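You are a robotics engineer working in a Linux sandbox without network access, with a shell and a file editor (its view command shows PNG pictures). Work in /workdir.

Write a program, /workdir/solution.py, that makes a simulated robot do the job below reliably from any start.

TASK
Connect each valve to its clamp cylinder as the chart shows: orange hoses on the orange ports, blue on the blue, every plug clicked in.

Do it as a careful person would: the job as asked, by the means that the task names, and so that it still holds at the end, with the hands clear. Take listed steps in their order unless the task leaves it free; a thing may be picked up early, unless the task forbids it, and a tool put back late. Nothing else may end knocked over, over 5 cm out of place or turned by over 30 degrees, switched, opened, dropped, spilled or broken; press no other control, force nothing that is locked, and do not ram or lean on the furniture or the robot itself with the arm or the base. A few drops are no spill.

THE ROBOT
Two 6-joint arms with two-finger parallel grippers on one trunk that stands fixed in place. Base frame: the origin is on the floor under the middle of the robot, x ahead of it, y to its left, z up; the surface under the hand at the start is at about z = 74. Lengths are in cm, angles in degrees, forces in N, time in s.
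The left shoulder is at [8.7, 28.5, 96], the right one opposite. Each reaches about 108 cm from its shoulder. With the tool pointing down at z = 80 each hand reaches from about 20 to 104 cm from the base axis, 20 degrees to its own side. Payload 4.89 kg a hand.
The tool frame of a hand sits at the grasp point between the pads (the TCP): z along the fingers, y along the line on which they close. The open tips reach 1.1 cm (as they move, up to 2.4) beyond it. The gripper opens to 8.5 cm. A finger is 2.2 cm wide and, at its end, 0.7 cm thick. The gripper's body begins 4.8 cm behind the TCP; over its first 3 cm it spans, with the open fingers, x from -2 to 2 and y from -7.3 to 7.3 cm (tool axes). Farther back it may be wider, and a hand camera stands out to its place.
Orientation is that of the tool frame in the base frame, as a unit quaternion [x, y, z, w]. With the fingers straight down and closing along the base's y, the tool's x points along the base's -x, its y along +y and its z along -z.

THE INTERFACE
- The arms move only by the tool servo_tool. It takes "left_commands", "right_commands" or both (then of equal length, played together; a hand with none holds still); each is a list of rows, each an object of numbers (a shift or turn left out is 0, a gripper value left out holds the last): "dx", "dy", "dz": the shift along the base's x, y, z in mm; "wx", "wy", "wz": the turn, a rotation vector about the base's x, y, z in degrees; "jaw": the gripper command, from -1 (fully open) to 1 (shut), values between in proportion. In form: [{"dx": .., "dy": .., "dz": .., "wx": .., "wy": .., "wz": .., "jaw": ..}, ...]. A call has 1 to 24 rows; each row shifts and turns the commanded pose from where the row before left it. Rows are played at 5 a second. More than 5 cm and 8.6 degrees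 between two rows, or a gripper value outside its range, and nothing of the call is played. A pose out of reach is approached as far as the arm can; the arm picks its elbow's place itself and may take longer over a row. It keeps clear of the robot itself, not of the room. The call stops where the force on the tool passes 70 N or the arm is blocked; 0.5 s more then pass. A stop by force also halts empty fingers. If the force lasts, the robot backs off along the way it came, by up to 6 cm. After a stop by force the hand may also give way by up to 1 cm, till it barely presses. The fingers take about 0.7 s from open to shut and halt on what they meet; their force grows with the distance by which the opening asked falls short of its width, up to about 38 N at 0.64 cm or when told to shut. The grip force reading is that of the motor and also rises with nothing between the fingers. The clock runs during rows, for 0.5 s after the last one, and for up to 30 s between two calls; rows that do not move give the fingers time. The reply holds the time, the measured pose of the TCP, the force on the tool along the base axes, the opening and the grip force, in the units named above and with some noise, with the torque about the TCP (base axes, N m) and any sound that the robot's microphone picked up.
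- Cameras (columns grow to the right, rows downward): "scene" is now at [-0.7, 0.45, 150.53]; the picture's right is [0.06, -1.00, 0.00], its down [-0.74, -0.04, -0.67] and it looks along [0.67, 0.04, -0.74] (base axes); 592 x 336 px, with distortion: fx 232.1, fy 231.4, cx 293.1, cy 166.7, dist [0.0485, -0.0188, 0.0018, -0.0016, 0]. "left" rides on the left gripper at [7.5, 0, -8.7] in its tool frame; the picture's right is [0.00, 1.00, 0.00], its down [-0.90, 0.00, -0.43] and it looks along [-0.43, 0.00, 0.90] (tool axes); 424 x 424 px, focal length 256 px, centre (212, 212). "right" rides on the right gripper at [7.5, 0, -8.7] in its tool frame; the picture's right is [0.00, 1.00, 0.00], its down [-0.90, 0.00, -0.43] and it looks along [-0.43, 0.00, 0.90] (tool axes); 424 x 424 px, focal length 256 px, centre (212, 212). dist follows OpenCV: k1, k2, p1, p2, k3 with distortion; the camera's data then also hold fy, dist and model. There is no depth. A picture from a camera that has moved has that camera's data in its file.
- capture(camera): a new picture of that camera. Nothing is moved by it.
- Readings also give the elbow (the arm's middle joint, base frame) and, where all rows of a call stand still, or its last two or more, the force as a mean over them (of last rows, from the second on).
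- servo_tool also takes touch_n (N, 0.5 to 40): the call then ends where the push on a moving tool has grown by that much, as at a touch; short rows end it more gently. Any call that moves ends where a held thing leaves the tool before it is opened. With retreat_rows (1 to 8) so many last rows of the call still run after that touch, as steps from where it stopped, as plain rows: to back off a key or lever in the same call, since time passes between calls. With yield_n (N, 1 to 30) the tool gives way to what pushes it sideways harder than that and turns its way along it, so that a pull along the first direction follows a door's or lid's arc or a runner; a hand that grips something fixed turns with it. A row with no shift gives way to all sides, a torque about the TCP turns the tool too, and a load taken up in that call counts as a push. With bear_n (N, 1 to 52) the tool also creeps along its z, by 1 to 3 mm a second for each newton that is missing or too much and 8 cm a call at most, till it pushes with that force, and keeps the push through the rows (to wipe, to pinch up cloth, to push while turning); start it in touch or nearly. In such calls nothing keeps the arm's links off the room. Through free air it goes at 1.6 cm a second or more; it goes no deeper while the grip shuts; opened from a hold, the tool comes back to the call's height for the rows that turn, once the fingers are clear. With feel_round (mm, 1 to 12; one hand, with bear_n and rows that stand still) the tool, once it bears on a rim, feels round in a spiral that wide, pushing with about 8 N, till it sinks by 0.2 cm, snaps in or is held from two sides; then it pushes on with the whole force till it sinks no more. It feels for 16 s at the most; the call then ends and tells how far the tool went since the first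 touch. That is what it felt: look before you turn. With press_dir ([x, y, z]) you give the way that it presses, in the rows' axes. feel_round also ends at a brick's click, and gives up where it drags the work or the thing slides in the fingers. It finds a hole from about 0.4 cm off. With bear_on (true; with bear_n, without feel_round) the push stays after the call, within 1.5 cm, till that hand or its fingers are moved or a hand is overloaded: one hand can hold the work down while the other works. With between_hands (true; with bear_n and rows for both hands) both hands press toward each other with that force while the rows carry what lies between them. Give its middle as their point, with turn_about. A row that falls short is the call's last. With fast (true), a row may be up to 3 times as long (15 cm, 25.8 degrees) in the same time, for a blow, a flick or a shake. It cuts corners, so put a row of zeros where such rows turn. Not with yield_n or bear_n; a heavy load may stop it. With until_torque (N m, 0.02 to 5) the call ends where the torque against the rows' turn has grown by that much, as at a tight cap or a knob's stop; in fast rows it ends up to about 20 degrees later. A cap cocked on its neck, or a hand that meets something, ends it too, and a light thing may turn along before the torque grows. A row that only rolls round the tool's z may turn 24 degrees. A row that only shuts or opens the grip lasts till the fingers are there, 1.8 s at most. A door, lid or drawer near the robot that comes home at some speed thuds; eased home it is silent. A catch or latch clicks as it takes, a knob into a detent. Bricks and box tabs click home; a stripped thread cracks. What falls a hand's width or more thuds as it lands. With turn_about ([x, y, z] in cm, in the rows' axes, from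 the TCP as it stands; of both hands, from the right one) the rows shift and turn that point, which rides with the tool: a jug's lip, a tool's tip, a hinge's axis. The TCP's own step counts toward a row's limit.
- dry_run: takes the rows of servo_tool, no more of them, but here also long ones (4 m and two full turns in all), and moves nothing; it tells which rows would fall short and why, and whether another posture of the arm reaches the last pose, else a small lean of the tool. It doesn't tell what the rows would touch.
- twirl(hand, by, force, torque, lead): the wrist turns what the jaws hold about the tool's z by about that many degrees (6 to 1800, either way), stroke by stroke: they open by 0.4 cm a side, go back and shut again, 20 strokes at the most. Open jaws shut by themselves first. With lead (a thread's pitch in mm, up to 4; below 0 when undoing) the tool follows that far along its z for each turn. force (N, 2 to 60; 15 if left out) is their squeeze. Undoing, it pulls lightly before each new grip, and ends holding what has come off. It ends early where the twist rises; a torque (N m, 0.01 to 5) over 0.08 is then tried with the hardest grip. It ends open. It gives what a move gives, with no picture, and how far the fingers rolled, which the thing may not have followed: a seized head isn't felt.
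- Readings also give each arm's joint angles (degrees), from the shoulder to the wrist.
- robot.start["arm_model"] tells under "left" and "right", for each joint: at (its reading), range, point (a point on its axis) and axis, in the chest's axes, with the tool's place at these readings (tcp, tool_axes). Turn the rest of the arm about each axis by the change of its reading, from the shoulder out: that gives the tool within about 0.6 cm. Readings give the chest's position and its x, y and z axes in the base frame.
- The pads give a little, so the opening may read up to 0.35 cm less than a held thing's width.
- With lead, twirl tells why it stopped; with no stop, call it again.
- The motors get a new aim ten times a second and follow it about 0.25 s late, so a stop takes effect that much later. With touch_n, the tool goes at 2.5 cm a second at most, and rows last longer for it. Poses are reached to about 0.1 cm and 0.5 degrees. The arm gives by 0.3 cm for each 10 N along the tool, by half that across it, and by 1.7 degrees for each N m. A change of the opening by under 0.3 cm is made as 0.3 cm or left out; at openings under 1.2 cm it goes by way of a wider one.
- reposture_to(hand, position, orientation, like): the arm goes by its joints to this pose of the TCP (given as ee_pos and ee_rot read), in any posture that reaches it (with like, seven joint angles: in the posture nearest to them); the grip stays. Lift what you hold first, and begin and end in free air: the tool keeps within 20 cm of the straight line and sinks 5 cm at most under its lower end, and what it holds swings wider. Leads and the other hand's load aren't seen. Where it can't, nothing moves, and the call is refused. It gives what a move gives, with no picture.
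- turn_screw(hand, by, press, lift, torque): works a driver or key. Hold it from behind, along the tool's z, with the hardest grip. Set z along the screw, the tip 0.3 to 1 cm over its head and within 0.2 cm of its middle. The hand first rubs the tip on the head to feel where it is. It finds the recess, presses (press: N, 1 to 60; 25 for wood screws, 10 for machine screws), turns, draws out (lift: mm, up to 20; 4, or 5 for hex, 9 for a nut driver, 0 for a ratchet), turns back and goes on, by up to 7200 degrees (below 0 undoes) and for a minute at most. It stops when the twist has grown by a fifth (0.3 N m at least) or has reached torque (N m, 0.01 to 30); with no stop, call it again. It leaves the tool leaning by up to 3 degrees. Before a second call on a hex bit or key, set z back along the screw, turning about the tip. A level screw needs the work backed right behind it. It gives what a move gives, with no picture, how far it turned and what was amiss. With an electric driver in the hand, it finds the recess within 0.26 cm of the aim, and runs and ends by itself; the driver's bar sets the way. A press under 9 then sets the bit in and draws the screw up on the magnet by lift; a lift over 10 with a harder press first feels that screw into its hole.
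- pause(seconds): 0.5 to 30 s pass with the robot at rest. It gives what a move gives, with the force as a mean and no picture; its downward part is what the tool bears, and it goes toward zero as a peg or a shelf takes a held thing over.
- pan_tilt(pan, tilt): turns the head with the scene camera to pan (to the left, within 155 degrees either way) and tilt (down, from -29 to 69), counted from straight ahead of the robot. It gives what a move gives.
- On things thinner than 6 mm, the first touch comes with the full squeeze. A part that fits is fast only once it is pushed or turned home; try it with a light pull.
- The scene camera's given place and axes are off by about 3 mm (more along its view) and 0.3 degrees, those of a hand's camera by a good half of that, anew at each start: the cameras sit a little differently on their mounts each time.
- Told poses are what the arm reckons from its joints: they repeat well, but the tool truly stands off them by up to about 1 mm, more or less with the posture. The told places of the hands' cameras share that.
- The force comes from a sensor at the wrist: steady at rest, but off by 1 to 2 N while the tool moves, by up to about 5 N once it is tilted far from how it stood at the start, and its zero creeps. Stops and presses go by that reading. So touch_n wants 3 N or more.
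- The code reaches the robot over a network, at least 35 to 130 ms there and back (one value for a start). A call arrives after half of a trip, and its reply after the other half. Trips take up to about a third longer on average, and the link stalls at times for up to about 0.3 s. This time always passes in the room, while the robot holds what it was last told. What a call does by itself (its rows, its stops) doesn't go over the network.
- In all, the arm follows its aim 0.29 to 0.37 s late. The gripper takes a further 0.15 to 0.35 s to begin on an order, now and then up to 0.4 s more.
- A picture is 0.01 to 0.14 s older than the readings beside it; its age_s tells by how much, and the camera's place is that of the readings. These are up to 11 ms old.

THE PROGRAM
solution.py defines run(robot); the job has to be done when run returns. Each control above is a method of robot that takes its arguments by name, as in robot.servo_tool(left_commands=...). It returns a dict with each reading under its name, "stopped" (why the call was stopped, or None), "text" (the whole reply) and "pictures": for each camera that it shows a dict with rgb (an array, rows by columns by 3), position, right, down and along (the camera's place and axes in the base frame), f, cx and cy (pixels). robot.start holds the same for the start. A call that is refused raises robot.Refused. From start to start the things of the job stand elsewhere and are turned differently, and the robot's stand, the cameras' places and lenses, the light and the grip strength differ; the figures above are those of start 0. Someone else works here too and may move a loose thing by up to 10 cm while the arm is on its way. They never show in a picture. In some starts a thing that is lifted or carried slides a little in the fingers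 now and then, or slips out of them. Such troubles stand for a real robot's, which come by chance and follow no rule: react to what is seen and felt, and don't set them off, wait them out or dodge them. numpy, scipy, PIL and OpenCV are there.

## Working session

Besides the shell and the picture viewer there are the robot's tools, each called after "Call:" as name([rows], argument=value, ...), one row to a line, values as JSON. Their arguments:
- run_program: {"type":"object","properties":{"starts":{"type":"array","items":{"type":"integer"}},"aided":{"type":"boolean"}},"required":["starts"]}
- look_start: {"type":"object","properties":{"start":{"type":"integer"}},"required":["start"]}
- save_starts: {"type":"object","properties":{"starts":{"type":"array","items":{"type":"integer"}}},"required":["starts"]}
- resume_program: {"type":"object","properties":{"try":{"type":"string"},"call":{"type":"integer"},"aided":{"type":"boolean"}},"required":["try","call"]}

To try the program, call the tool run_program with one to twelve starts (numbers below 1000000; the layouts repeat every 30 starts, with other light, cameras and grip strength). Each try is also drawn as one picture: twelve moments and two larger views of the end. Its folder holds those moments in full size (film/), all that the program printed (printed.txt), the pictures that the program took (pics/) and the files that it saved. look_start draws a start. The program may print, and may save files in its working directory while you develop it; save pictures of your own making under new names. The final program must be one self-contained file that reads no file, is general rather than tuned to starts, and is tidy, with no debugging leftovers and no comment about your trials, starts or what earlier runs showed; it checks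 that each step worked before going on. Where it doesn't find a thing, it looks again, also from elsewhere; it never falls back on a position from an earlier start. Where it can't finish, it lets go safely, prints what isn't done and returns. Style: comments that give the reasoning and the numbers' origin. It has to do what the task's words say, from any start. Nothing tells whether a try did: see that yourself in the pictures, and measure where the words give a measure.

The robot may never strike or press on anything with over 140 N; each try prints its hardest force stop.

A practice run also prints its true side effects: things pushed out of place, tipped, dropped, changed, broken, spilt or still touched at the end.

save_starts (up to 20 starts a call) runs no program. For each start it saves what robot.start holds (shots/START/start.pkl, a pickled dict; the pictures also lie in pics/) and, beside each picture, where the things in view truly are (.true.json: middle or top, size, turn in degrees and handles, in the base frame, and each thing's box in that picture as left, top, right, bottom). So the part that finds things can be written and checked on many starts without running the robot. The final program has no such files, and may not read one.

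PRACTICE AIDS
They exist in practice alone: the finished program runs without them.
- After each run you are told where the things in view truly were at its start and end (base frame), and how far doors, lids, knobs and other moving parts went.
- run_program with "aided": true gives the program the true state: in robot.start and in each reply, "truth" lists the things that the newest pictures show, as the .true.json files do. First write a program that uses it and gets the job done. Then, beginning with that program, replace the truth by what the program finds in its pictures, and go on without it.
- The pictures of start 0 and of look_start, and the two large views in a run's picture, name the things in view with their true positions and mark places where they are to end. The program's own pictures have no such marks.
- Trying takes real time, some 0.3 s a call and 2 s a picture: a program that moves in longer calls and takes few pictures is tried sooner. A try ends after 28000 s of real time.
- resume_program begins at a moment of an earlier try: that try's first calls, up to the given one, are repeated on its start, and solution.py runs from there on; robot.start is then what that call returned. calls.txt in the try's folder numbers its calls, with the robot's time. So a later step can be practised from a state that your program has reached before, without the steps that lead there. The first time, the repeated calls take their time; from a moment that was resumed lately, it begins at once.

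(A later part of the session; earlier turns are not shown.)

```bash
cd /workdir && cat src/c_view.py src/d_vision.py src/e_bench.py
```

```text
# ---------------------------------------------------------------- pictures
COLOURED = 0.2                   # the least that a colour map shows on a part of that colour


class View:
    """A picture with its camera, and for each colour a map of how strongly it shows."""

    def __init__(self, picture):
        self.position = np.array(picture["position"], float)
        self.axes = np.array([picture[k] for k in ("right", "down", "along")], float)
        self.focal = np.array([picture["f"], picture.get("fy", picture["f"])])
        self.middle = np.array([picture["cx"], picture["cy"]]) - 0.5     # from corners to pixel centres
        self.dist = picture.get("dist")
        self.rgb = np.asarray(picture["rgb"], np.float32)
        red, _, blue = np.moveaxis(self.rgb, 2, 0)
        # Red less blue, as a share of the brightness: about 0.5 on the orange parts, -0.4 on the
        # blue ones and under 0.15 on bench and metal. The 40 keeps the grain of dark parts out,
        # and the cap at 380 keeps highlights from washing the colour out.
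        warmth = (red - blue) / (np.minimum(self.rgb.sum(2), 380) + 40)
        self.colour = (warmth, -warmth)
        # The plain difference blends evenly across a blurred edge, so edges are placed by that.
        self.contrast = (red - blue, blue - red)

    def project(self, points):
        c = (np.asarray(points) - self.position) @ self.axes.T
        x, y = np.moveaxis(c[..., :2] / np.maximum(c[..., 2:], 1e-3), -1, 0)
        if self.dist is not None:
            k1, k2, p1, p2, k3 = self.dist
            r2 = np.minimum(x * x + y * y, 3.0)       # the lens model holds only within the picture
            gain = 1 + r2 * (k1 + r2 * (k2 + r2 * k3))
            x, y = (x * gain + 2 * p1 * x * y + p2 * (r2 + 2 * x * x),
                    y * gain + p1 * (r2 + 2 * y * y) + 2 * p2 * x * y)
        return np.stack([x, y], -1) * self.focal + self.middle

    def rays(self, pixels):
        """Directions through pixels of a hand's camera, which has no distortion."""
        xy = (np.asarray(pixels, float) - self.middle) / self.focal
        return unit(np.concatenate([xy, np.ones_like(xy[..., :1])], -1) @ self.axes)

    def sample(self, image, pixels, outside=0.0):
        flat = np.clip(pixels, -1e4, 1e4).astype(np.float32).reshape(-1, pixels.shape[-2], 2)
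        values = cv2.remap(image, flat, None, cv2.INTER_LINEAR, borderValue=outside)
        return values.reshape(pixels.shape[:-1] + image.shape[2:])

    def shade(self, colour, points):
        return self.sample(self.colour[colour], self.project(points))

    def edges(self, colour, pixels, normals, reach):
        """How far along each normal, within reach, the colour ends; and where it clearly does."""
        steps = np.arange(-reach - 1.5, reach + 1.6, 0.5)
        level = self.sample(self.contrast[colour], pixels[:, None] + steps[:, None] * normals[:, None])
        drop = level[:, :-4] - level[:, 4:]
        rows, peak = np.arange(len(drop)), 1 + drop[:, 1:-1].argmax(1)
        before, top, after = (drop[rows, peak + k] for k in (-1, 0, 1))
        shift = steps[peak + 2] + 0.25 * (after - before) / np.maximum(2 * top - before - after, 1e-3)
        inside, outside = (self.sample(self.colour[colour], pixels + (shift + k)[:, None] * normals, 1.0)
                           for k in (-2, 2.5))
        return shift, (top >= np.maximum(before, after)) & (inside > COLOURED) & (outside < inside - 0.12)


def finger_skew(view):
    """How far to the right (cm) of a hand camera's middle the fingers' plane of symmetry shows.
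    Their tips are 12.5 cm from the lens and fill rows 245 to 300."""
    band = cv2.GaussianBlur(np.log(view.rgb[245:300].sum(2) + 30), (0, 0), 1.0)
    slope = np.tanh(cv2.Sobel(band, cv2.CV_32F, 1, 0) / 1.5)
    shifts = np.arange(-16, 17)
    match = np.array([-(slope * np.roll(slope[:, ::-1], shift, 1))[:, 60:-60].sum() for shift in shifts])
    best = 1 + match[1:-1].argmax()
    before, top, after = match[best - 1:best + 2]
    return (shifts[best] + np.clip(0.5 * (after - before) / (2 * top - before - after), -1, 1)) / 2 * 12.5 / view.focal[0]


def grid(low, high, z, pitch):
    """Points on a level plane; the first index runs along x."""
    x, y = (np.arange(a, b, pitch) for a, b in zip(low, high))
    return np.stack(np.broadcast_arrays(x[:, None], y[None, :], z), -1)


def rig_pose(x, y, z, yaw):
    return Pose(np.array([x, y, z]), Rotation.from_euler("z", yaw, degrees=True).as_matrix())


def spot_rig(view):
    """The rig's rough pose, by laying the pattern of its 16 rings over the bench; or None."""
    pitch = 0.25
    plane = grid((25, -60), (120, 60), TABLE + PORT_HEIGHT, pitch)
    warmth = view.shade(ORANGE, plane)
    spots = cv2.GaussianBlur(warmth, (0, 0), 0.6 / pitch) - cv2.GaussianBlur(warmth, (0, 0), 1.8 / pitch)
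    spots = np.tanh(spots / 0.15)                     # no single ring may outweigh the others
    best = (0.35, None)                               # a full match scores 0.55 to 0.75
    for yaw in range(-30, 31):
        cells = np.round(rig_pose(0, 0, 0, yaw).place(PORTS)[:, :2] / pitch).astype(int)
        score = sum((-1) ** k * np.roll(spots, tuple(-cell), (0, 1)) for k, cell in enumerate(cells)) / 16
        at = np.unravel_index(score.argmax(), score.shape)
        if score[at] > best[0]:
            best = (score[at], rig_pose(*plane[at], yaw))
    return best[1]


def chart_points(rig, across, up):
    lean = np.radians(CHART_LEAN)
    return rig.place(np.stack(np.broadcast_arrays(
        CHART_BEHIND + up * np.sin(lean), across, up * np.cos(lean) - PORT_HEIGHT), -1))


def read_chart(view, rig):
    """For each valve the cylinder that the chart's lines lead to, and how far to the left of the
    rig's middle the chart stands; None if that isn't plain."""
    pitch = 0.125
    flat = grid((0, -35), (32, 35), 0, pitch)
    warmth = view.shade(ORANGE, chart_points(rig, flat[..., 1], flat[..., 0]))
    spots = cv2.GaussianBlur(warmth, (0, 0), 0.35 / pitch) - cv2.GaussianBlur(warmth, (0, 0), 1.2 / pitch)
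    # Two rows of four boxes, each with an orange dot and, to its right, a blue one.
    layout = {(row, box, colour): np.round(np.array([-9.65 * row, -8.95 * box - 2.85 * colour]) / pitch).astype(int)
              for row, box, colour in product(range(2), range(4), range(2))}
    # The chart may be turned a little, so each dot is allowed 0.6 cm of play.
    near = [cv2.dilate(sign * spots, np.ones((11, 11))) + sign * spots for sign in (1, -1)]
    score = sum(np.roll(np.tanh(near[key[2]] / 0.3), tuple(-cell), (0, 1)) for key, cell in layout.items())
    corner = np.array(np.unravel_index(score.argmax(), score.shape))
    window = np.array(list(product(range(-7, 8), repeat=2)))
    dots = {}
    for key, cell in layout.items():
        cells = (corner + cell + window) % spots.shape
        dots[key] = cells[np.argmax((-1) ** key[2] * spots[tuple(cells.T)])]
    # A line drops 1.6 cm from a valve's dot, runs straight across, and drops 1.6 cm to the cylinder's.
    stub = np.array([1.6 / pitch, 0])
    thin = warmth - cv2.medianBlur(((warmth + 1) * 127).astype(np.uint8), 21) / 127 + 1
    drawn = np.zeros((4, 4))
    for valve, cylinder, colour in product(range(4), range(4), range(2)):
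        line = np.linspace(dots[0, valve, colour] - stub, dots[1, cylinder, colour] + stub, 60)
        ink = cv2.dilate((-1) ** colour * thin, np.ones((3, 3)))
        drawn[valve, cylinder] += np.mean(ink[tuple(np.round(line).astype(int).T % np.array(ink.shape)[:, None])] > 0.05) / 2
    links = max(permutations(range(4)), key=lambda order: drawn[range(4), order].sum())
    middle = np.mean([flat[tuple(cell)][1] for cell in dots.values()])
    return (links, middle) if drawn[range(4), links].min() > 0.7 else None


Fit = namedtuple("Fit", "values spread seen")


def fit_outlines(outline, views, spread, reaches, play=0.1):
    """Fits a model to the colour edges in some views.

    outline(values, view) gives for points on the model's outline their colours, places,
    tangents and outward directions. The values start at zero and are held there by `spread`.
    Each view may also be shifted by about `play` pixels, and its edges may lie a little outward
    or inward, as shading and blur make them. Returns the values, their remaining spread, and
    for each view which of the points were seen where the model puts them.
    """
    count = len(spread)
    spread = np.r_[spread, np.tile([play, play, 0.3], len(views))]
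    x = np.zeros(len(spread))

    def misses(x):
        out = []
        for view, extra, (targets, normals, _) in zip(views, x[count:].reshape(-1, 3), found):
            pixels = view.project(outline(x[:count], view)[1]) + extra[:2]
            out.append(dot(pixels - targets, normals) + extra[2])
        return out

    for reach in reaches:
        found = []
        for view, extra in zip(views, x[count:].reshape(-1, 3)):
            colours, points, tangents, outward = outline(x[:count], view)
            pixels = view.project(points)
            normals = unit(view.project(points + 0.01 * tangents) - pixels)[:, ::-1] * (1, -1)
            normals *= np.sign(dot(view.project(points + 0.01 * outward) - pixels, normals))[:, None]
            pixels += extra[:2]
            shift, clear = np.zeros(len(points)), np.zeros(len(points), bool)
            for colour in np.unique(colours):
                its = colours == colour
                shift[its], clear[its] = view.edges(colour, pixels[its], normals[its], reach)
            found.append((pixels + np.where(clear, shift, 0)[:, None] * normals, normals, clear))
        clear = np.concatenate([f[2] for f in found])
        # Gauss-Newton; edges far from the model, which belong to other things, count less and less.
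        for scale in reach * np.array([1, 0.5, 0.3, 0.2]):
            miss = np.concatenate(misses(x))
            slopes = np.array([np.concatenate(misses(x + step)) - miss for step in np.diag(spread * 1e-3)]).T * 1e3
            weight = clear / (1 + (miss / scale) ** 2) ** 2 / 0.4 ** 2       # an edge is good to 0.4 pixels
            normal = slopes.T @ (weight[:, None] * slopes) + np.eye(len(x))
            x -= spread * np.linalg.solve(normal, slopes.T @ (weight * miss) + x / spread)
    seen = [f[2] & (np.abs(miss) < 1.0) for f, miss in zip(found, misses(x))]
    return Fit(x[:count], (spread * np.sqrt(np.diag(np.linalg.inv(normal))))[:count], seen)


def fit_rig(view, rig, shift, turn, reaches):
    """The rig's pose, from its rings, if it is within about `shift` and `turn` of the given one;
    and the share of each ring's outline that was seen."""
    outward = toward(np.arange(0, 360, 15.0) + 7.5)
    tangents = np.cross(UP, outward)
    # The outer edge of a ring is its foot on the near side and its top on the far side.
    near = dot(outward, unit(view.position - rig.place(PORTS))[:, None]) > 0

    def moved(values):
        return rig_pose(*(rig.p + values[:3]), azimuth_of(rig.R[:, 0]) + values[3])

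    def outline(values, _):
        centres = moved(values).place(PORTS)[:, None]
        points = np.concatenate([centres + RING_OUTER * outward - RING_THICK * near[..., None] * UP,
                                 centres + RING_INNER * outward], 1)
        return (np.repeat(np.arange(16) % 2, points.shape[1]), points.reshape(-1, 3),
                np.tile(tangents, (32, 1)), np.tile(np.r_[outward, -outward], (16, 1)))

    # A hand camera's axes are off by about 0.15 degrees, which is 0.7 pixels.
    fit = fit_outlines(outline, [view], [shift, shift, min(shift, 0.3), turn], reaches, play=0.7)
    return moved(fit.values), fit.seen[0].reshape(16, -1).mean(1)


def sleeve_outline(plug, colour, view):
    """The sleeve's two sides and the rim where it meets the collar. Its rear end is left out:
    that face is now lit and now in shadow, so its edge can't be relied on."""
    side = unit(np.cross(plug.axis, plug.centre - view.position))
    facing = np.cross(plug.axis, side)
    lengthwise = np.linspace(-0.82, 0.82, 12)[:, None] * plug.axis
    s, c = (f(np.radians(np.linspace(-55, 55, 12)))[:, None] for f in (np.sin, np.cos))
    points = np.r_[lengthwise + SLEEVE_RADIUS * side, lengthwise - SLEEVE_RADIUS * side,
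                   SLEEVE_HALF * plug.axis + SLEEVE_RADIUS * (s * side + c * facing)]
    tangents = np.r_[np.tile(plug.axis, (24, 1)), c * side - s * facing]
    return np.full(36, colour), plug.centre + points, tangents, np.repeat([side, -side, plug.axis], 12, 0)


def fit_plug(views, colour, guess, shift, turn, reaches=(6, 3, 2)):
    """A plug's pose from its sleeve's outline in some views; None unless each of them shows it.
    `shift` (along the base's axes) and `turn` (sideways, and up or down) tell how good the guess is."""
    axes = frame(guess.axis, np.cross(guess.axis, UP) + 1e-6)

    def moved(values):
        return Plug(guess.centre + values[:3], unit(axes @ np.r_[values[3:], 1]))

    fit = fit_outlines(lambda values, view: sleeve_outline(moved(values), colour, view), views,
                       np.r_[np.broadcast_to(shift, 3), np.radians(np.broadcast_to(turn, 2))], reaches)
    return moved(fit.values) if min(seen.reshape(3, -1).mean(1).min() for seen in fit.seen) > 0.45 else None


# What a plug looks like, as (along its axis, across it): coloured on the sleeve and, behind the
# ferrule, on the hose; not so on collar and nose, on the ferrule, and beside them all.
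PLUG_PATTERN = (
    (1, list(product((-0.6, 0, 0.6), (-0.55, 0, 0.55)))),
    (1, [(-2.3, 0), (-2.6, 0), (-2.9, 0)]),
    (-1, [(1.6, -0.5), (1.6, 0), (1.6, 0.5), (2.3, 0), (2.9, 0)]),
    (-1, list(product((-0.6, 0, 0.6), (-1.15, 1.15))) + list(product((-2.2, -2.8), (-0.8, 0.8)))))


def spot_plugs(view, colour, point, normal, axes):
    """Plugs of a colour whose sleeves lie about in that plane and point along one of `axes`."""
    def reach(rays):
        return dot(point - view.position, normal) / np.minimum(dot(rays, normal), -1e-3)

    rays = view.rays(np.stack(np.meshgrid(*map(np.arange, view.rgb.shape[1::-1])), -1))
    # Only a sleeve is so thick that a point in it is 0.5 cm from every edge; a hose's radius is 0.3.
    thick = cv2.distanceTransform((view.colour[colour] > COLOURED).astype(np.uint8), cv2.DIST_L2, 5)
    thick *= reach(rays) * dot(rays, view.axes[2]) / view.focal[0]
    cores = ((thick > 0.5) & (reach(rays) < 60)).astype(np.uint8)
    plugs = []
    for middle in cv2.connectedComponentsWithStats(cores)[3][1:]:
        ray = view.rays(middle)
        centre = view.position + ray * reach(ray)
        sides = unit(np.cross(axes, ray))
        marks = []
        for sign, spots in PLUG_PATTERN:
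            along, across = np.array(spots).T[..., None]
            shade = view.shade(colour, centre + along * axes[:, None] + across * sides[:, None])
            marks.append(np.mean(1 / (1 + np.exp(-sign * (shade - COLOURED) / 0.04)), 1))
        score = np.prod(marks, 0)
        if score.max() > 0.3:
            plugs.append(Plug(centre, axes[score.argmax()]))
    return plugs


def plug_near(view, colour, guess, within):
    """The plug that a view shows about where it is guessed to lie or hang; or None."""
    if guess.axis[2] > -0.7:
        normal, shift, turn = UP, (0.5, 0.5, 0.1), (8, 3)
    else:
        normal, shift, turn = unit(view.position - guess.centre), 0.7, 8
    turns = Rotation.from_rotvec(np.arange(-40, 41, 4)[:, None] * normal, degrees=True)
    spotted = spot_plugs(view, colour, guess.centre, normal, turns.apply(guess.axis))
    for plug in sorted(spotted, key=lambda plug: np.linalg.norm(plug.centre - guess.centre)):
        plug = fit_plug([view], colour, plug, shift, turn)
        if plug is not None and np.linalg.norm(plug.centre - guess.centre) < within:
            return plug
    return None


def plugs_in_space(views, colour, around):
    """Plugs within about 10 cm of that point's distance from the cameras, seen in two of the views."""
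    spotted = []
    for view in views:
        normal = -view.axes[2]
        axes = toward(np.arange(0, 360, 6.0)) @ view.axes
        spotted.append([(view, plug) for nearer in (9, 4.5, 0, -6)
                        for plug in spot_plugs(view, colour, around + nearer * normal, normal, axes)])
    for first, second in combinations(spotted, 2):
        for (view_a, a), (view_b, b) in product(first, second):
            rays = unit(np.array([a.centre - view_a.position, b.centre - view_b.position]))
            reach = np.linalg.lstsq(rays.T * (1, -1), view_b.position - view_a.position, rcond=None)[0]
            points = np.array([view_a.position, view_b.position]) + reach[:, None] * rays
            if np.linalg.norm(points[0] - points[1]) < 1.0:
                # Each view gives a plane that holds the plug's axis.
                axis = unit(np.cross(np.cross(rays[0], a.axis), np.cross(rays[1], b.axis)) + 1e-9)
                guess = Plug(points.mean(0), axis * np.sign(dot(axis, a.axis)))
                plug = fit_plug([view_a, view_b], colour, guess, 0.5, 15, (4, 3, 2))
                if plug is not None:
                    yield plug


def shows_seated(view, colour, port):
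    """Whether a view from aside and above shows a sleeve just where that of a seated plug would be.
    A plug that has come unlatched stands 0.8 higher and shows its collar at the lowest points."""
    centre = standing(port - SEAT_DEPTH * UP).centre
    rim = SLEEVE_RADIUS * toward(azimuth_of(view.position - centre) + np.array([-30, 0, 30]))
    points = centre + rim[:, None] + np.array([-0.6, 0, 0.6])[:, None] * UP
    return view.shade(colour, points).min() > COLOURED


# ---------------------------------------------------------------- hoses on the bench
# A plug on the bench. side: +1 if its hose bends off to the plug's right, else -1.
# whole: its hose shows unbroken up to the other plug, so nothing lies on it.
# crosses: its hose touches one of the other colour. clutter: points on the things round it.
Loose = namedtuple("Loose", "plug colour side whole crosses clutter")
Grasp = namedtuple("Grasp", "cost grip side opening sure style")


def plug_surface(plug):
    """Points on the upper half of a lying plug: ferrule, sleeve and collar, nose."""
    along = np.arange(-2, TIP_AHEAD + 0.1, 0.2)
    radius = np.select([along < -SLEEVE_HALF, along < 2], [0.45, SLEEVE_RADIUS], 0.3)
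    turns = np.radians(np.arange(0, 181, 20))[:, None]
    ring = np.cos(turns) * unit(np.cross(plug.axis, UP)) + np.sin(turns) * UP
    return (plug.centre + along[:, None, None] * plug.axis + radius[:, None, None] * ring).reshape(-1, 3)


def survey_bench(view):
    """The plugs that lie in a view from above."""
    masks = [(shade > COLOURED).astype(np.uint8) for shade in view.colour]
    labels = [cv2.connectedComponents(mask)[1] for mask in masks]

    def on_bench(mask):
        rays = view.rays(np.argwhere(mask)[:, ::-1])
        return view.position + rays * (TABLE + 0.7 - view.position[2]) / rays[:, 2:]

    found, hoses = [], masks[0] | masks[1]
    for colour in (ORANGE, BLUE):
        for guess in spot_plugs(view, colour, (TABLE + SLEEVE_RADIUS) * UP, UP, toward(np.arange(0, 360, 5.0))):
            plug = fit_plug([view], colour, guess, (0.3, 0.3, 0.1), (6, 3), (3, 2))
            if plug is not None:
                stub = view.project(plug.centre - np.linspace(2.2, 3.2, 6)[:, None] * plug.axis)
                found.append((plug, colour, int(view.sample(labels[colour].astype(np.float32), stub.round()).max())))
                outline = cv2.convexHull(view.project(plug_surface(plug)).round().astype(np.int32))
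                cv2.fillPoly(hoses, [outline], 0)
                cv2.polylines(hoses, [outline], True, 0, 5)
    # Next to its plug, or across another, a hose's top is 1.1 over the bench.
    hose_tops = on_bench(hoses) + 0.4 * UP
    loose = []
    for plug, colour, label in found:
        hose = (labels[colour] == label) & (label > 0)
        others = [other for other in found if other[0] is not plug]
        # The bend tells the side; the other plug doesn't, as the legs may lie crossed.
        course = on_bench(hose) - plug.centre
        behind = -dot(course, plug.axis)
        bend = course[behind > 0.7 * behind.max(initial=0)]
        clutter = np.vstack([hose_tops] + [plug_surface(other[0]) for other in others])
        loose.append(Loose(plug, colour, 1 if dot(bend, np.cross(plug.axis, UP)).sum() > 0 else -1,
                           label > 0 and any(other[1:] == (colour, label) for other in others),
                           bool((cv2.dilate(hose.astype(np.uint8), np.ones((7, 7))) & masks[1 - colour]).any()),
                           clutter[np.linalg.norm(clutter - plug.centre, axis=1) < 6]))
    return loose


def grasps(item):
    """Ways to grip a lying plug. A flat grip along the plug will also do for plugging it in. A steep
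    one needs less room and suits a plug that points any way, but has to be changed afterwards.
    Rolled sideways by 12 degrees, it has only 0.4 of the plug's side but reaches 5 cm farther."""
    for style in ((36, 0, 0), (42, 0, 0), (70, 0, 0), (70, 1, 0), (-70, 0, 0), (-70, 1, 0), (78, 0, 12), (78, 0, -12)):
        slant, ahead, roll = style
        # A plug's axis is 0.8 over the bench and the pads' corner 0.1.
        grip = grip_for(slant, SLEEVE_RADIUS - 0.1, ahead)
        side = Rotation.from_rotvec(roll * item.plug.axis, degrees=True).apply(UP)
        x, y, z = pose_for(grip, item.plug, side).local(item.clutter).T
        # The play on each side of a finger that comes down between the plug and the nearest thing.
        # A finger is 0.7 thick at its pad's end and twice that from 1 cm farther back.
        pad, back = ((np.abs(y[(np.abs(x) < PAD_HALF + 0.2) & (z < end + 0.2)]).min(initial=5) - SLEEVE_RADIUS - thick) / 2
                     for thick, end in ((0.7, PAD_END), (1.4, PAD_END - 1)))
        opening = 2 * (SLEEVE_RADIUS + np.clip(back, 0.25, 0.4 if roll else 0.8))
        sure = 0 < slant < 45
        cramp = (max(0.45 - pad, 0) / 0.2) ** 2 + 2 * np.clip(1 - back / 0.3, 0, 1)
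        yield Grasp(cramp + abs(slant - 36) / 100 + ahead + abs(roll) / 6 + 3 * (not sure), grip, side, opening, sure, style)
```

```bash
cd /workdir && cat src/f_plan.py src/y_debug.py
```

```text
# ---------------------------------------------------------------- room to move, and the order of the hoses
ARCH_TOP = TABLE + 25            # no hose between two ports stands higher
MARGIN = 1.0                     # kept round the spheres that stand for the arm
# The ways in which a hand may lean over a port, as azimuths from the rig's x.
LEANS = {"left": np.arange(45, 196, 15), "right": np.arange(165, 316, 15)}
# Spheres round the fingers, the gap between them, and the nose of the plug that they hold (tool frame).
FINGERS = np.array([(0, 1.0, 1.3, 1.1), (0, -1.0, 1.3, 1.1), (0, 1.6, -1.5, 1.5), (0, -1.6, -1.5, 1.5),
                    (0, 0, -4, 2.2), (1.4, 0, 3.3, 0.7)])
RUNS = (0, 4, 8)                 # how far from the port it may come down, to pass under an arch
SPAN = 26                        # the widest that the plugs are drawn apart; the hose is 35 long

End = namedtuple("End", "port lean run")     # where a hand puts its end of a hose, and how


def upright(grip, tip, lean):
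    """The tool pose that holds a plug tip down at that point."""
    return pose_for(grip, standing(tip), toward(lean))


def arch(a, b):
    """Points on a hose between two ports: half an ellipse, 35 cm long, from the plugs' tops."""
    t = np.linspace(0, np.pi, 36)[:, None]
    height = np.sqrt(max(2 * (35 / np.pi) ** 2 - dot(a - b, a - b) / 4, 0))
    return (a + b) / 2 + np.cos(t) * (a - b) / 2 + (PLUG_TOP + height * np.sin(t)) * UP


class Room:
    """What stands on the bench, and whether the arms keep clear of it and of each other."""

    def __init__(self, rig):
        self.rig = rig
        self.yaw = azimuth_of(rig.R[:, 0])
        self.chart = (-30, 30)   # its extent along the rig's y; until it is read, all that it may be
        self.seated = set()      # ports whose plug has clicked in

    def port(self, index):
        return self.rig.place(PORTS[index])

    def at(self, x, y, z):
        """The point at x and y of the rig's frame and at the base's height z."""
        return self.rig.place((x, y, z - self.rig.p[2]))

    def way_in(self, end):
        """A plug's tip on its way: over the arches, where it turns in, over the port, and home."""
        port = self.port(end.port)
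        entry = port + end.run * toward(self.yaw + end.lean) + (2.5 + 0.5 * end.run) * UP
        return [np.r_[entry[:2], ARCH_TOP], entry, port + 2.5 * UP, port - SEAT_DEPTH * UP]

    def clearance(self, centres, arches):
        """How far spheres stay from bench, rig and chart, and if asked from the hoses on the rig."""
        local = self.rig.local(centres)
        lean = Rotation.from_euler("y", CHART_LEAN, degrees=True).as_matrix()
        gaps = [centres[..., 2] - TABLE, box_distance(local, RIG_LOW, RIG_HIGH),
                box_distance((local - (CHART_BEHIND, 0, -PORT_HEIGHT)) @ lean,
                             (0, self.chart[0], 0), (10, self.chart[1], CHART_HEIGHT))]
        if arches and self.seated:
            gaps.append(self.from_arches(centres, list(self.seated)))
        return (np.min(gaps, 0) - RADII).min()

    def from_arches(self, points, ports):
        ends = PORTS[ports]
        return box_distance(self.rig.local(points), ends.min(0), np.r_[ends.max(0)[:2], ARCH_TOP - self.rig.p[2]])

    def clear_of_arches(self, pose, margin=MARGIN):
        """Whether a gripper keeps that far from the space over all the ports."""
        parts = np.r_[FINGERS, GRIPPER]
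        return (self.from_arches(pose.place(parts[:, :3]), list(range(16))) - parts[:, 3]).min() > margin

    def can_go(self, routes, margin=MARGIN):
        """Whether {hand: poses} can be gone through; two routes are gone in step."""
        spheres = []
        for hand, poses in routes.items():
            slack, centres = hand.sweep(*poses)
            if slack < 0 or self.clearance(centres, True) < margin:
                return False
            spheres.append(centres)
        return len(spheres) < 2 or gap_between(*spheres) > margin


def gap_between(first, second):
    """The least gap between two arms' spheres, moment by moment."""
    distances = np.linalg.norm(first[..., :, None, :] - second[..., None, :, :], axis=-1)
    return (distances - RADII[:, None] - RADII).min((-3, -2, -1))


class Order:
    """Which hose goes on next, by which hand at which end, and coming from where.

    A gripper that comes down on a hose already there may bend it for good or trap it over the port,
    so the order is the one that keeps the grippers clearest of them, within the arms' easy reach.
    With 256 sets of finished hoses, the least cost still to come is simply worked out for every set.
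    """

    def __init__(self, room, hands, links):
        self.hands = hands
        # A hose is named by its valve's port.
        self.ports = [(k, 8 + 2 * links[k // 2] + k % 2) for k in range(8)]
        arches = np.array([arch(*map(room.port, ports)) for ports in self.ports])
        self.ends, self.strain, self.overlap, spheres, entries = {}, {}, {}, {}, {}
        for key in product(hands, range(16)):
            hand, port = key
            self.ends[key] = [End(port, lean, run) for lean, run in product(LEANS[hand.name], RUNS)]
            self.strain[key], self.overlap[key], spheres[key] = map(np.array, zip(*(
                self.rate(room, hand, end, arches) for end in self.ends[key])))
            entries[key] = np.array([room.way_in(end)[0] for end in self.ends[key]])
        self.crowding = {}
        for ports in self.ports + [ports[::-1] for ports in self.ports]:
            first, second = zip(hands, ports)
            gaps = np.array([gap_between(a[::2], spheres[second][:, ::2]) for a in spheres[first]])
            span = np.linalg.norm(entries[first][:, None] - entries[second], axis=-1)
            self.crowding[ports] = np.where((gaps < MARGIN) | (span > SPAN), np.inf, np.maximum(5 - gaps, 0) ** 2 / 4)
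        self.to_come = {frozenset(range(8)): 0.0}
        for count in range(7, -1, -1):
            for done in map(frozenset, combinations(range(8), count)):
                self.to_come[done] = self.choices(done)[0][0]

    def rate(self, room, hand, end, arches):
        """The cost of a way onto a port in itself, and for each hose that may be there by then."""
        poses = [upright(HANGING_GRIP, tip, room.yaw + end.lean) for tip in room.way_in(end)]
        poses.append(poses[-1].backed(24))
        slack, centres = hand.sweep(*poses, samples=5)
        if slack < 0 or room.clearance(centres, False) < MARGIN:
            return np.inf, np.zeros(8), centres
        # A gripper that leans under its own hose hooks it on the way out.
        far_end = sum(next(ports for ports in self.ports if end.port in ports)) - end.port
        under = max(75 - angle_between(PORTS[far_end] - PORTS[end.port], toward(end.lean)), 0)
        strain = ((max(25 - slack, 0) / 12) ** 2 + (under / 12) ** 2
                  + ((wrap(end.lean - 180) * hand.side + 45) / 90) ** 2 + end.run / 20)
        places = np.concatenate([np.linspace(a.p, b.p, 5) for a, b in zip(poses, poses[1:])])
        spheres = np.concatenate([places[:, None] + FINGERS[:, :3] @ poses[0].R.T, centres], 1)
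        gaps = np.linalg.norm(arches[:, :, None, None] - spheres, axis=-1) - np.r_[FINGERS[:, 3], RADII]
        # An arch's top may stand 2.5 cm off its plane and gives way easily; near its plugs it does neither.
        # The farther from the seat it is met, the farther it is pushed.
        height = (arches[..., 2] - arches[:, :1, 2])[..., None] / 12
        met = np.clip((0.7 + 1.8 * height - gaps.min(-1)) / (1.2 + 2.8 * height), 0, 1) ** 2
        far = np.linalg.norm(places - poses[-2].p, axis=1)
        return strain, (met * (1 + far / 8) * (1 + 4 * np.exp(-3 * height))).max(2).sum(1) / 2, centres

    def costs(self, hand, port, done, failed=()):
        """Of each way onto a port. Ways like the (hand, End) that have `failed` cost more."""
        costs = self.strain[hand, port] + self.overlap[hand, port][:, list(done)].sum(1)
        for its_hand, its in failed:
            if (its_hand, its.port) == (hand, port):
                costs += [3 * max(1 - abs(end.lean - its.lean) / 40, 0) * (1 + (end.run == its.run))
                          for end in self.ends[hand, port]]
        return costs

    def choices(self, done, failed=()):
        """(cost, hose, {hand: End}) for each hose still to do and both ways round, the best first."""
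        choices = []
        for hose in set(range(8)) - done:
            for ports in (self.ports[hose], self.ports[hose][::-1]):
                keys = list(zip(self.hands, ports))
                first, second = (self.costs(*key, done, failed) for key in keys)
                cost = first[:, None] + second + self.crowding[ports]
                picks = np.unravel_index(cost.argmin(), cost.shape)
                choices.append((cost.min() + self.to_come[done | {hose}], hose,
                                {key[0]: self.ends[key][k] for key, k in zip(keys, picks)}))
        return sorted(choices, key=lambda choice: choice[0])




# ======== debugging layer
import json as _json, traceback as _tb, time as _time
np.set_printoptions(precision=2, suppress=True, linewidth=200)
_LOG = []
_J = [None]
_TRUTH = [None]
def _log(*a):
    j = _J[0]
    _LOG.append("%6.1f " % (j.now.get("time_s", 0) if j else 0) + " ".join(map(str, a)))
    open("log.txt", "a").write(_LOG[-1] + "\n")
def _fmt(x):
    if isinstance(x, Hand): return x.name
    if isinstance(x, View): return "view"
    if isinstance(x, dict): return "{" + ",".join(_fmt(k) + ":" + _fmt(v) for k, v in x.items()) + "}"
    if isinstance(x, Loose): return "Loose(%s,%d,side%d,w%d,x%d)" % (_fmt(x.plug), x.colour, x.side, x.whole, x.crosses)
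    if isinstance(x, Grasp): return "Grasp(%.1f,slant%d,%s,%.1f)" % (x.cost, round(np.degrees(np.arcsin(x.grip.axis[0]))), x.grip.centre, x.opening)
    if isinstance(x, Pick): return "Pick(%.1f,%s)" % (x.cost, ",".join(map(_fmt, x[1:4])))
    if isinstance(x, list) and x and isinstance(x[0], (Pose, dict)): return "[%d]" % len(x)
    if isinstance(x, Pose): return "P" + str(x.p)
    if isinstance(x, Plug): return "Plug%s%s" % (x.centre, x.axis)
    if isinstance(x, (tuple, list)): return "(" + ",".join(map(_fmt, x)) + ")"
    if isinstance(x, (float, np.floating)): return "%.2f" % x
    return str(x)
def _trace(name, args=True, res=False):
    if not hasattr(Job, name): return
    f = getattr(Job, name)
    def g(self, *a, **k):
        _J[0] = self
        _log(name, _fmt(a) if args else "")
        try:
            r = f(self, *a, **k)
        except Trouble as e:
            if not getattr(e, "_told", 0): _log("  TROUBLE in", name, ":", e); e._told = 1
            raise
        if res: _log("  ->", _fmt(r))
        return r
    setattr(Job, name, g)
for _n in ("pick", "hand_over", "connect", "let_go", "recover", "set_down", "take", "unplug", "free_hands"): _trace(_n, False)
_pi0 = Job.plug_in
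def _pi(self, hand, end, port):
    _log("plug_in", hand.name, _fmt(end), "port off", self.room.rig.local(port) - PORTS[end.port])
    _pi0(self, hand, end, port)
    F = np.array([toward(end.lean), toward(end.lean + 90), UP]).T
    _log("  SEAT", hand.name, "slant%d" % round(np.degrees(np.arcsin(hand.grip.axis[0]))), (self.held(hand).tip - port) @ F)
Job.plug_in = _pi
_trace("plug_in", False)
for _n in ("search", "plan_hand_over"): _trace(_n, False, True)
_fh0 = Job.find_hang
def _fh(self, holder):
    r = _fh0(self, holder); _log("find_hang", r, _fmt(holder.hang), "turn %.0f" % holder.turn, _true_free(self, holder)); return r
Job.find_hang = _fh
def _things():
    t = _TRUTH[0]
    return [] if not t else t["things"] if isinstance(t, dict) else t
def _true_free(self, holder):
    h = self.held(holder); c = h.centre + 0.7 * h.axis
    ps = sorted((np.array(t["centre"]) - c for t in _things() if COLOUR_NAMES[self.colour] + " hose plug" in t["name"]), key=np.linalg.norm)
    return "true plugs rel " + " ".join(str(p.round(1)) for p in ps[:2])
_pic0 = Driver.picture
def _pic(self, camera):
    r = self.robot.capture(camera=camera)
    _TRUTH[0] = r.get("truth")
    return View(r["pictures"][camera])
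Driver.picture = _pic
def _true_err(self, hand):
    if not _TRUTH[0] or hand.grip is None: return ""
    h = self.held(hand); c = h.centre + 0.7 * h.axis
    ps = [np.array(t["centre"]) for t in (_TRUTH[0]["things"] if isinstance(_TRUTH[0], dict) else _TRUTH[0]) if "plug" in t["name"]]
    if not ps: return ""
    p = min(ps, key=lambda p: np.linalg.norm(p - c))
    F = frame(h.axis, self.pose(hand).R[:, 0])
    return "true(out,y,along)=%s" % ((p - c) @ F)
_tk0 = Job.take
def _tk(self, hand, guess, *a):
    _tk0(self, hand, guess, *a)
    _log("  grip", hand.name, _fmt(hand.grip), "gap %.2f %.0fN" % (self.reading(hand, "finger_gap"), self.reading(hand, "grip_force")), "off", self.held(hand).centre - guess.centre, "axis", self.held(hand).axis)
Job.take = _tk
_fp0 = Job.find_port
def _fp(self, hand, i):
    r = _fp0(self, hand, i); _log("  hover", hand.name, "F", self.reading(hand, "wrist_force"), _true_err(self, hand)); return r
Job.find_port = _fp
_mv0 = Driver.move
def _mv(self, goals, *a, **k):
    try: return _mv0(self, goals, *a, **k)
    except Blocked as e:
        if "touch_n" not in k: _log("  BLOCKED", {h.name: (g.p - self.pose(h).p).round(1).tolist() for h, g in goals.items()}, " ".join(self.now.get("text", "").split())[:330])
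        raise
Driver.move = _mv
_st0 = Job.step
class _Stop(Exception): pass
_LIMIT = 1400
def _st(self):
    if self.now.get("time_s", 0) > _LIMIT: raise _Stop("time")
    return _st0(self)
Job.step = _st
_in0 = Job.inspect
def _in(self):
    before = set(self.room.seated); _log("inspect"); _in0(self); _log("  INSPECT unseen", before - self.room.seated)
Job.inspect = _in
_play0 = Driver.play
def _play(self, rows, **o):
    r = _play0(self, rows, **o)
    if r or o or self.now.get("heard"):
        for h in rows:
            _log("   play", h.name, o if len(str(o)) < 70 else list(o), "|", r and r.replace(": the force on the tool changed by as much as was asked; the commanded pose now lies on the row's line, as far along as the tool got", " touch"), "|", self.now.get("heard") or "", "F", self.reading(h, "wrist_force"),
                 "tip %s" % self.room.rig.local(self.held(h).tip) if h.grip is not None else "tcp %s" % self.pose(h).p)
    return r
Driver.play = _play
_run0 = run
def run(robot):
    try:
        _run0(robot)
    except Exception as e:
        _log(_tb.format_exc()); print("EXC", repr(e))
        for c in ("scene", "left", "right"): robot.capture(camera=c)
    print("done", len(_J[0].done()), "sounds", _J[0].sounds)
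```

```bash
cd /workdir && sed -n 1,290p src/g_job.py
```

```text
# ---------------------------------------------------------------- the job
CARRY = TABLE + 18               # a plug's tip at this height lets the other hang clear of the rig
AIRING = TABLE + 33              # and at this height even if the hose hangs straight down
FRONT = -33                      # along the rig's x: room for both hands between the robot and the rig
PATIENCE = 14                    # troubles in a row, with no hose put on, before the job is given up

# Where to try for a port's hole: (toward the gripper, across). The hole takes a tip from 0.2 cm off.
# The pads fix a plug across their plane but not within it, so the search runs mostly that way.
PROBES = ((0, 0), (0.25, 0), (-0.25, 0), (0, 0.22), (0, -0.22), (0.5, 0), (-0.5, 0))

# A way to hand the free plug over: the holder's lean, the free plug's bearing from the held one,
# the taker's lean, and a cost for awkward postures and for the twist that this will leave in the hose.
Layout = namedtuple("Layout", "holder_lean bearing taker_lean cost")
Pick = namedtuple("Pick", "cost item hand grasp way_out")


def lean_of(pose):
    return azimuth_of(-pose.R[:, 2])


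class Job(Driver):
    def __init__(self, robot):
        super().__init__(robot)
        self.room = None
        self.order = None
        self.loose = []              # the plugs last seen on the bench
        self.colour = None           # of the hose in hand
        self.ends = {}               # where each hand is to put its end of that
        self.at_ports = False        # whether the hands are on their way there, or there
        self.inspected = False       # whether the rig has been looked over since it was last touched
        # What has been tried for the present hose; each try makes a like one less likely.
        self.tried_grasps, self.tried_layouts, self.failed_ends = [], [], []

    def holders(self):
        return [hand for hand in self.hands if hand.grip is not None]

    def done(self):
        """The hoses that are on."""
        return frozenset(hose for hose, ports in enumerate(self.order.ports) if self.room.seated.issuperset(ports))

    def destinations(self):
        return [choice for choice in self.order.choices(self.done(), self.failed_ends) if choice[0] < np.inf]

    # ------------------------------------------------------------ places for the hands
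    def over(self, hand, x, y, height):
        """The hand with its camera looking straight down on that place of the rig's frame."""
        return camera_pose(self.room.at(x, y, TABLE + height), -90 * hand.side, -CAMERA_TILT)

    def home(self, hand):
        """Where a hand waits: over the hoses of its own side, all of them in its view."""
        return self.over(hand, -17, 41 * hand.side, 39)

    def front(self, hand, grip, z=CARRY):
        """Off the rig's near corner, from where a held plug is brought to the hand-over."""
        return upright(grip, self.room.at(FRONT, 26 * hand.side, z), 90 * hand.side)

    def go_home(self, hands):
        low = {hand: self.pose(hand).at_height(ARCH_TOP) for hand in hands if self.pose(hand).p[2] < ARCH_TOP - 3}
        if low:
            self.move_toward(low)
        self.move({hand: self.home(hand) for hand in hands}, jaw=OPEN)

    def let_go(self, hands, gap):
        """Opens the fingers and draws back along them, through the space that the gripper has
        taken up, till it is clear of the hoses on the rig."""
        for hand in hands:
            hand.grip = None
        self.open_to(hands, gap)
        self.move_toward({hand: self.pose(hand).backed(4) for hand in hands}, step=1.5)
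        goals = {}
        for hand in hands:
            for distance in range(4, 30, 2):
                goals[hand] = self.pose(hand).backed(distance)
                if self.room.clear_of_arches(goals[hand]):
                    break
        self.move_toward(goals, step=2.0)

    # ------------------------------------------------------------ rig and chart
    def find_rig(self):
        rig = spot_rig(View(self.robot.start["pictures"]["scene"]))
        for pan, tilt in ((0, 45), (20, 50), (-20, 50), (0, 60)):
            if rig is None:
                self.move({hand: camera_pose((55, 55 * hand.side, 115), -90 * hand.side, -CAMERA_TILT)
                           for hand in self.hands})
                self.note(self.robot.pan_tilt(pan=pan, tilt=tilt))
                rig = spot_rig(self.picture("scene"))
        if rig is None:
            raise Trouble("the rig was not found")
        self.room = Room(rig)
        self.go_home(self.hands)
        found = [self.measure_rig(hand) for hand in (self.right, self.left)]
        self.room = Room(rig_pose(*np.mean([rig.p for rig in found], 0),
                                  np.mean([azimuth_of(rig.R[:, 0]) for rig in found])))

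    def measure_rig(self, hand):
        """The rig's pose as a hand's camera sees it, and that camera's true place. An error along
        its view shows, from straight above, as one of the ports' height."""
        for x, y, height in ((-12, 7, 31), (-16, 12, 34), (-8, 12, 28)):
            self.move({hand: self.over(hand, x, y * hand.side, height)})
            view = self.picture(hand.name)
            skew = finger_skew(view)
            view.position -= skew * view.axes[0]
            rough = spot_rig(view)
            if rough is not None:
                rig, seen = fit_rig(view, rough, 0.5, 1.0, (5, 3, 2))
                if np.sum(seen > 0.6) >= 8:
                    hand.lens_shift = np.array([-skew, 0, rig.p[2] - TABLE - PORT_HEIGHT])
                    if hand is self.right:
                        self.go_home([hand])
                    return rig.at_height(TABLE + PORT_HEIGHT)
        raise Trouble("the rig's ports could not be made out")

    def find_links(self):
        for spot in ((-20, 0, 24), (-26, 7, 26), (-26, -7, 26), (-16, 0, 22)):
            # The camera looks level, so that the chart lies in the half of the picture that has no fingers.
            self.move({self.left: camera_pose(self.room.rig.place(spot), self.room.yaw + 180, 62)})
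            chart = read_chart(self.look(self.left), self.room.rig)
            if chart is not None:
                links, middle = chart
                print("The chart shows", ", ".join(f"V{v + 1} to C{c + 1}" for v, c in enumerate(links)))
                self.room.chart = (middle - CHART_HALF, middle + CHART_HALF)
                self.order = Order(self.room, self.hands, links)
                return self.go_home([self.left])
        raise Trouble("the chart could not be read")

    # ------------------------------------------------------------ taking a plug
    def can_reach(self, hand, *poses):
        other = self.other(hand)
        return self.room.can_go({hand: poses, other: [self.pose(other)]}, margin=0)

    def measure(self, hand, plug, within, ready, opening):
        """A plug's pose from two pictures with no turn between them. The first is taken from aside
        and from so far back that the fingers hide nothing, the second from the pose ready(plug).
        Where the plug doesn't stand out from what is behind it, a step aside helps."""
        away = np.sign(dot(ready(plug).R[:, 1], ready(plug).p - self.pose(self.other(hand)).p))
        views = []
        for steps in (((-3, 7, -7), (-3, -7, -7), (-3, 4, -7), (-3, -4, -7)),
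                      ((0, 0, 0), (0, -2.5, -1), (-2.5, 0, -1), (0, 2.5, -1))):
            poses = [Pose(ready(plug).place(np.multiply(step, (1, away, 1))), ready(plug).R) for step in steps]
            for pose in [pose for pose in poses if self.can_reach(hand, pose)][:2 + 2 * len(views)]:
                self.move({hand: pose}, jaw=opening)
                view = self.look(hand)
                found = plug_near(view, self.colour, plug, 2.5 if views else within)
                if found and views:
                    found = fit_plug(views + [view], self.colour, found, 0.7, 15, (8, 4, 2, 2))
                if found:
                    break
            else:
                raise NotSeen("the plug is not where it should be")
            views, plug = views + [view], found
        return plug

    def take(self, hand, guess, within, aim, side, way_in, opening):
        """Measures a plug and grips it as near as can be to `aim`, with the gripper toward `side`.
        The hand comes in along `way_in` (tool frame)."""
        def ready(plug):
            pose = pose_for(aim, plug, side)
            return Pose(pose.place(way_in), pose.R)

        plug = self.measure(hand, guess, within, ready, opening)
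        pose = pose_for(aim, plug, side)
        # The pads' lowest corner keeps 0.1 over the bench, whose height is known better than the plug's.
        corners = pose.place([(x * PAD_HALF, y * opening / 2, PAD_END) for x, y in product((1, -1), repeat=2)])
        pose = pose.shifted(max(0, TABLE + 0.1 - corners[:, 2].min()) * UP)
        if not self.can_reach(hand, ready(plug), pose):
            raise NotSeen("the plug is out of reach where it is")
        self.move({hand: Pose(pose.place(0.6 * np.array(way_in)), pose.R)})
        self.close_in(hand, pose, opening)
        grip = plug.seen_from(self.pose(hand))
        self.shut(hand)
        # The pads bring the plug into their middle plane and leave it as it was within that plane.
        hand.grip, hand.hang = Plug(grip.centre * (1, 0, 1), unit(grip.axis * (1, 0, 1))), USUAL_HANG

    def close_in(self, hand, pose, opening):
        """The last stretch. A finger that lands on a neighbouring plug sweeps that aside and tries again."""
        for sweep in (5.0, 6.5):
            try:
                return self.move({hand: pose}, step=0.4, touch_n=5)
            except Blocked:
                self.move({hand: self.pose(hand).shifted(0.2 * UP)})
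                self.open_to([hand], sweep)
                self.open_to([hand], opening)
        return self.move({hand: pose}, step=0.4, touch_n=10)

    def shut(self, hand):
        self.open_to([hand], 0)
        if not self.holds(hand):
            raise Trouble("the fingers shut on no plug")

    # ------------------------------------------------------------ from the bench
    def ways_out(self, hand, grasp, plug):
        """Routes that lift a lying plug, turn it tip down well away from the rig, and bring it to the front."""
        x, y, _ = self.room.rig.local(plug.tip)
        pose = pose_for(grasp.grip, plug, grasp.side)
        flank = self.room.at(np.clip(x, -20, -12), hand.side * max(hand.side * y, 32), CARRY)
        # A steep grip may have to turn the plug right round, so it first lifts the whole hose.
        lifted = pose.shifted(10 * UP - 3 * plug.axis if grasp.sure else 22 * UP - max(plug.tip[0] - 80, 0) * toward(0))
        return [[lifted, upright(grasp.grip, flank, lean), self.front(hand, grasp.grip)] for lean in (180, 90 * hand.side)]

    def choose(self):
        """The best Pick among the loose plugs, costed from the best that the order allows; or None."""
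        destinations, later = self.destinations(), {}
        for (cost, hose, ends), hand, side in product(destinations, self.hands, (1, -1)):
            cost += min(layout.cost for layout in self.layouts(hand, 90 * side, ends)) - destinations[0][0]
            later[hose % 2, hand, side] = min(later.get((hose % 2, hand, side), np.inf), cost)
        options = []
        for item in self.loose:
            # A hose that lies across another is best taken first, and one under another last.
            # One that lies on the rig has to go before others are put on over it.
            lie = -2 * item.crosses if item.whole else 1 + 4 * item.crosses
            behind = self.room.rig.local(item.plug.centre - 12 * item.plug.axis)
            lie -= 30 * (box_distance(behind, RIG_LOW, RIG_HIGH) == 0)
            for grasp, hand in product(grasps(item), self.hands):
                again = sum(np.exp(-np.linalg.norm(item.plug.centre - centre) / 3) * (5 + 4 * (style == grasp.style))
                            for centre, style in self.tried_grasps)
                if (item.colour, hand, item.side) in later:
                    options.append(Pick(later[item.colour, hand, item.side] + lie + grasp.cost + again,
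                                        item, hand, grasp, None))
        for option in sorted(options, key=lambda option: option.cost):
            hand, grasp, plug = option.hand, option.grasp, option.item.plug
            pose, other = pose_for(grasp.grip, plug, grasp.side), self.other(hand)
            for way_out in self.ways_out(hand, grasp, plug):
                route = [self.home(hand), pose.shifted(4 * UP).backed(7), pose] + way_out
                if self.room.can_go({hand: route, other: [self.home(other)]}):
                    return option._replace(way_out=way_out)
        return None

    def search(self):
        """Chooses from what the waiting hands see; if that is nothing good, also from what they see elsewhere."""
        self.loose = [item for hand in self.hands for item in survey_bench(self.look(hand))]
        choice = self.choose()
        for (x, y), hand in product(((-38, 18), (0, 41), (-36, 45), (-17, 56), (-17, 28)), self.hands):
            pose = self.over(hand, x, y * hand.side, 39)
            if (choice is None or choice.cost > 9) and self.room.can_go({hand: [self.home(hand), pose]}):
                self.move({hand: pose})
                self.loose += [new for new in survey_bench(self.look(hand))
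                               if all(np.linalg.norm(new.plug.centre - old.plug.centre) > 1 for old in self.loose)]
                self.go_home([hand])
                choice = self.choose()
        if choice is None:
            raise Trouble("no loose hose is in reach")
        return choice

    def pick(self):
        _, item, hand, grasp, way_out = self.search()
        self.colour, self.tried_layouts = item.colour, []
        self.tried_grasps.append((item.plug.centre, grasp.style))
        self.loose = [other for other in self.loose
                      if other.colour != item.colour or np.linalg.norm(other.plug.centre - item.plug.centre) > 6]
        way_in = 4 * grasp.side @ pose_for(grasp.grip, item.plug, grasp.side).R
        self.take(hand, item.plug, 2.0, grasp.grip, grasp.side, way_in, grasp.opening)
        hand.turn, hand.sure = 90 * item.side, grasp.sure
        for pose in way_out:
            self.move({hand: pose})

    def set_down(self, hand):
        """Lays the hose on the freest place at the hand's side, drawn out so that it lies open.
        It will be picked up by its other plug, which may suit better."""
        def crowding(x):
            place = self.room.at(x, 32 * hand.side, TABLE)
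            return sum(np.exp(-np.linalg.norm(item.plug.centre - 7 * item.plug.axis - place) / 5) for item in self.loose)

        for x, heading in product(sorted(range(-36, 0, 4), key=crowding), (-90, 90)):
            plug = Plug(self.room.at(x, 25 * hand.side, TABLE + 1.6), toward(heading * hand.side))
            pose = pose_for(hand.grip, plug, UP)
            route = [self.front(hand, hand.grip, AIRING), pose.shifted(26 * UP - 14 * plug.axis), pose]
            if self.room.can_go({hand: route}):
                for pose in route:
                    self.move({hand: pose}, step=3.0)
                self.tried_grasps.append((plug.centre, None))
                self.let_go([hand], 4.0)
                return self.go_home([hand])
        raise Trouble("there is no place to lay the hose down")

    # ------------------------------------------------------------ from hand to hand
    def layouts(self, holder, turn, ends):
        last_bearing = azimuth_of(PORTS[ends[self.left].port] - PORTS[ends[self.right].port])
        last_bearing = 90 + wrap(last_bearing - 90)
        for across, taker_turn in product(range(180, -1, -45), (0, 90, -90, 45, -45)):
            # `across` leads from the right hand's plug to the left hand's.
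            bearing = across if holder is self.right else across + 180
            leans = {holder: (bearing + turn) % 360, self.other(holder): (bearing + taker_turn) % 360}
            if 180 <= leans[self.right] <= 315 and 45 <= leans[self.left] <= 180:
                twist = sum(ends[hand].lean - leans[hand] for hand in self.hands) - 2 * (last_bearing - across)
                awkward = sum((wrap(leans[hand] - 112 * hand.side) / 90) ** 2 for hand in self.hands)
                yield Layout(leans[holder], bearing, leans[self.other(holder)], (twist / 150) ** 2 + awkward)

    def spread(self, poses, grips):
        """The plugs of those poses upright over the arches' height, drawn 15 cm apart so that the hands can turn."""
        left, right = (grips[hand].carried_by(poses[hand]).tip * (1, 1, 0) for hand in self.hands)
```

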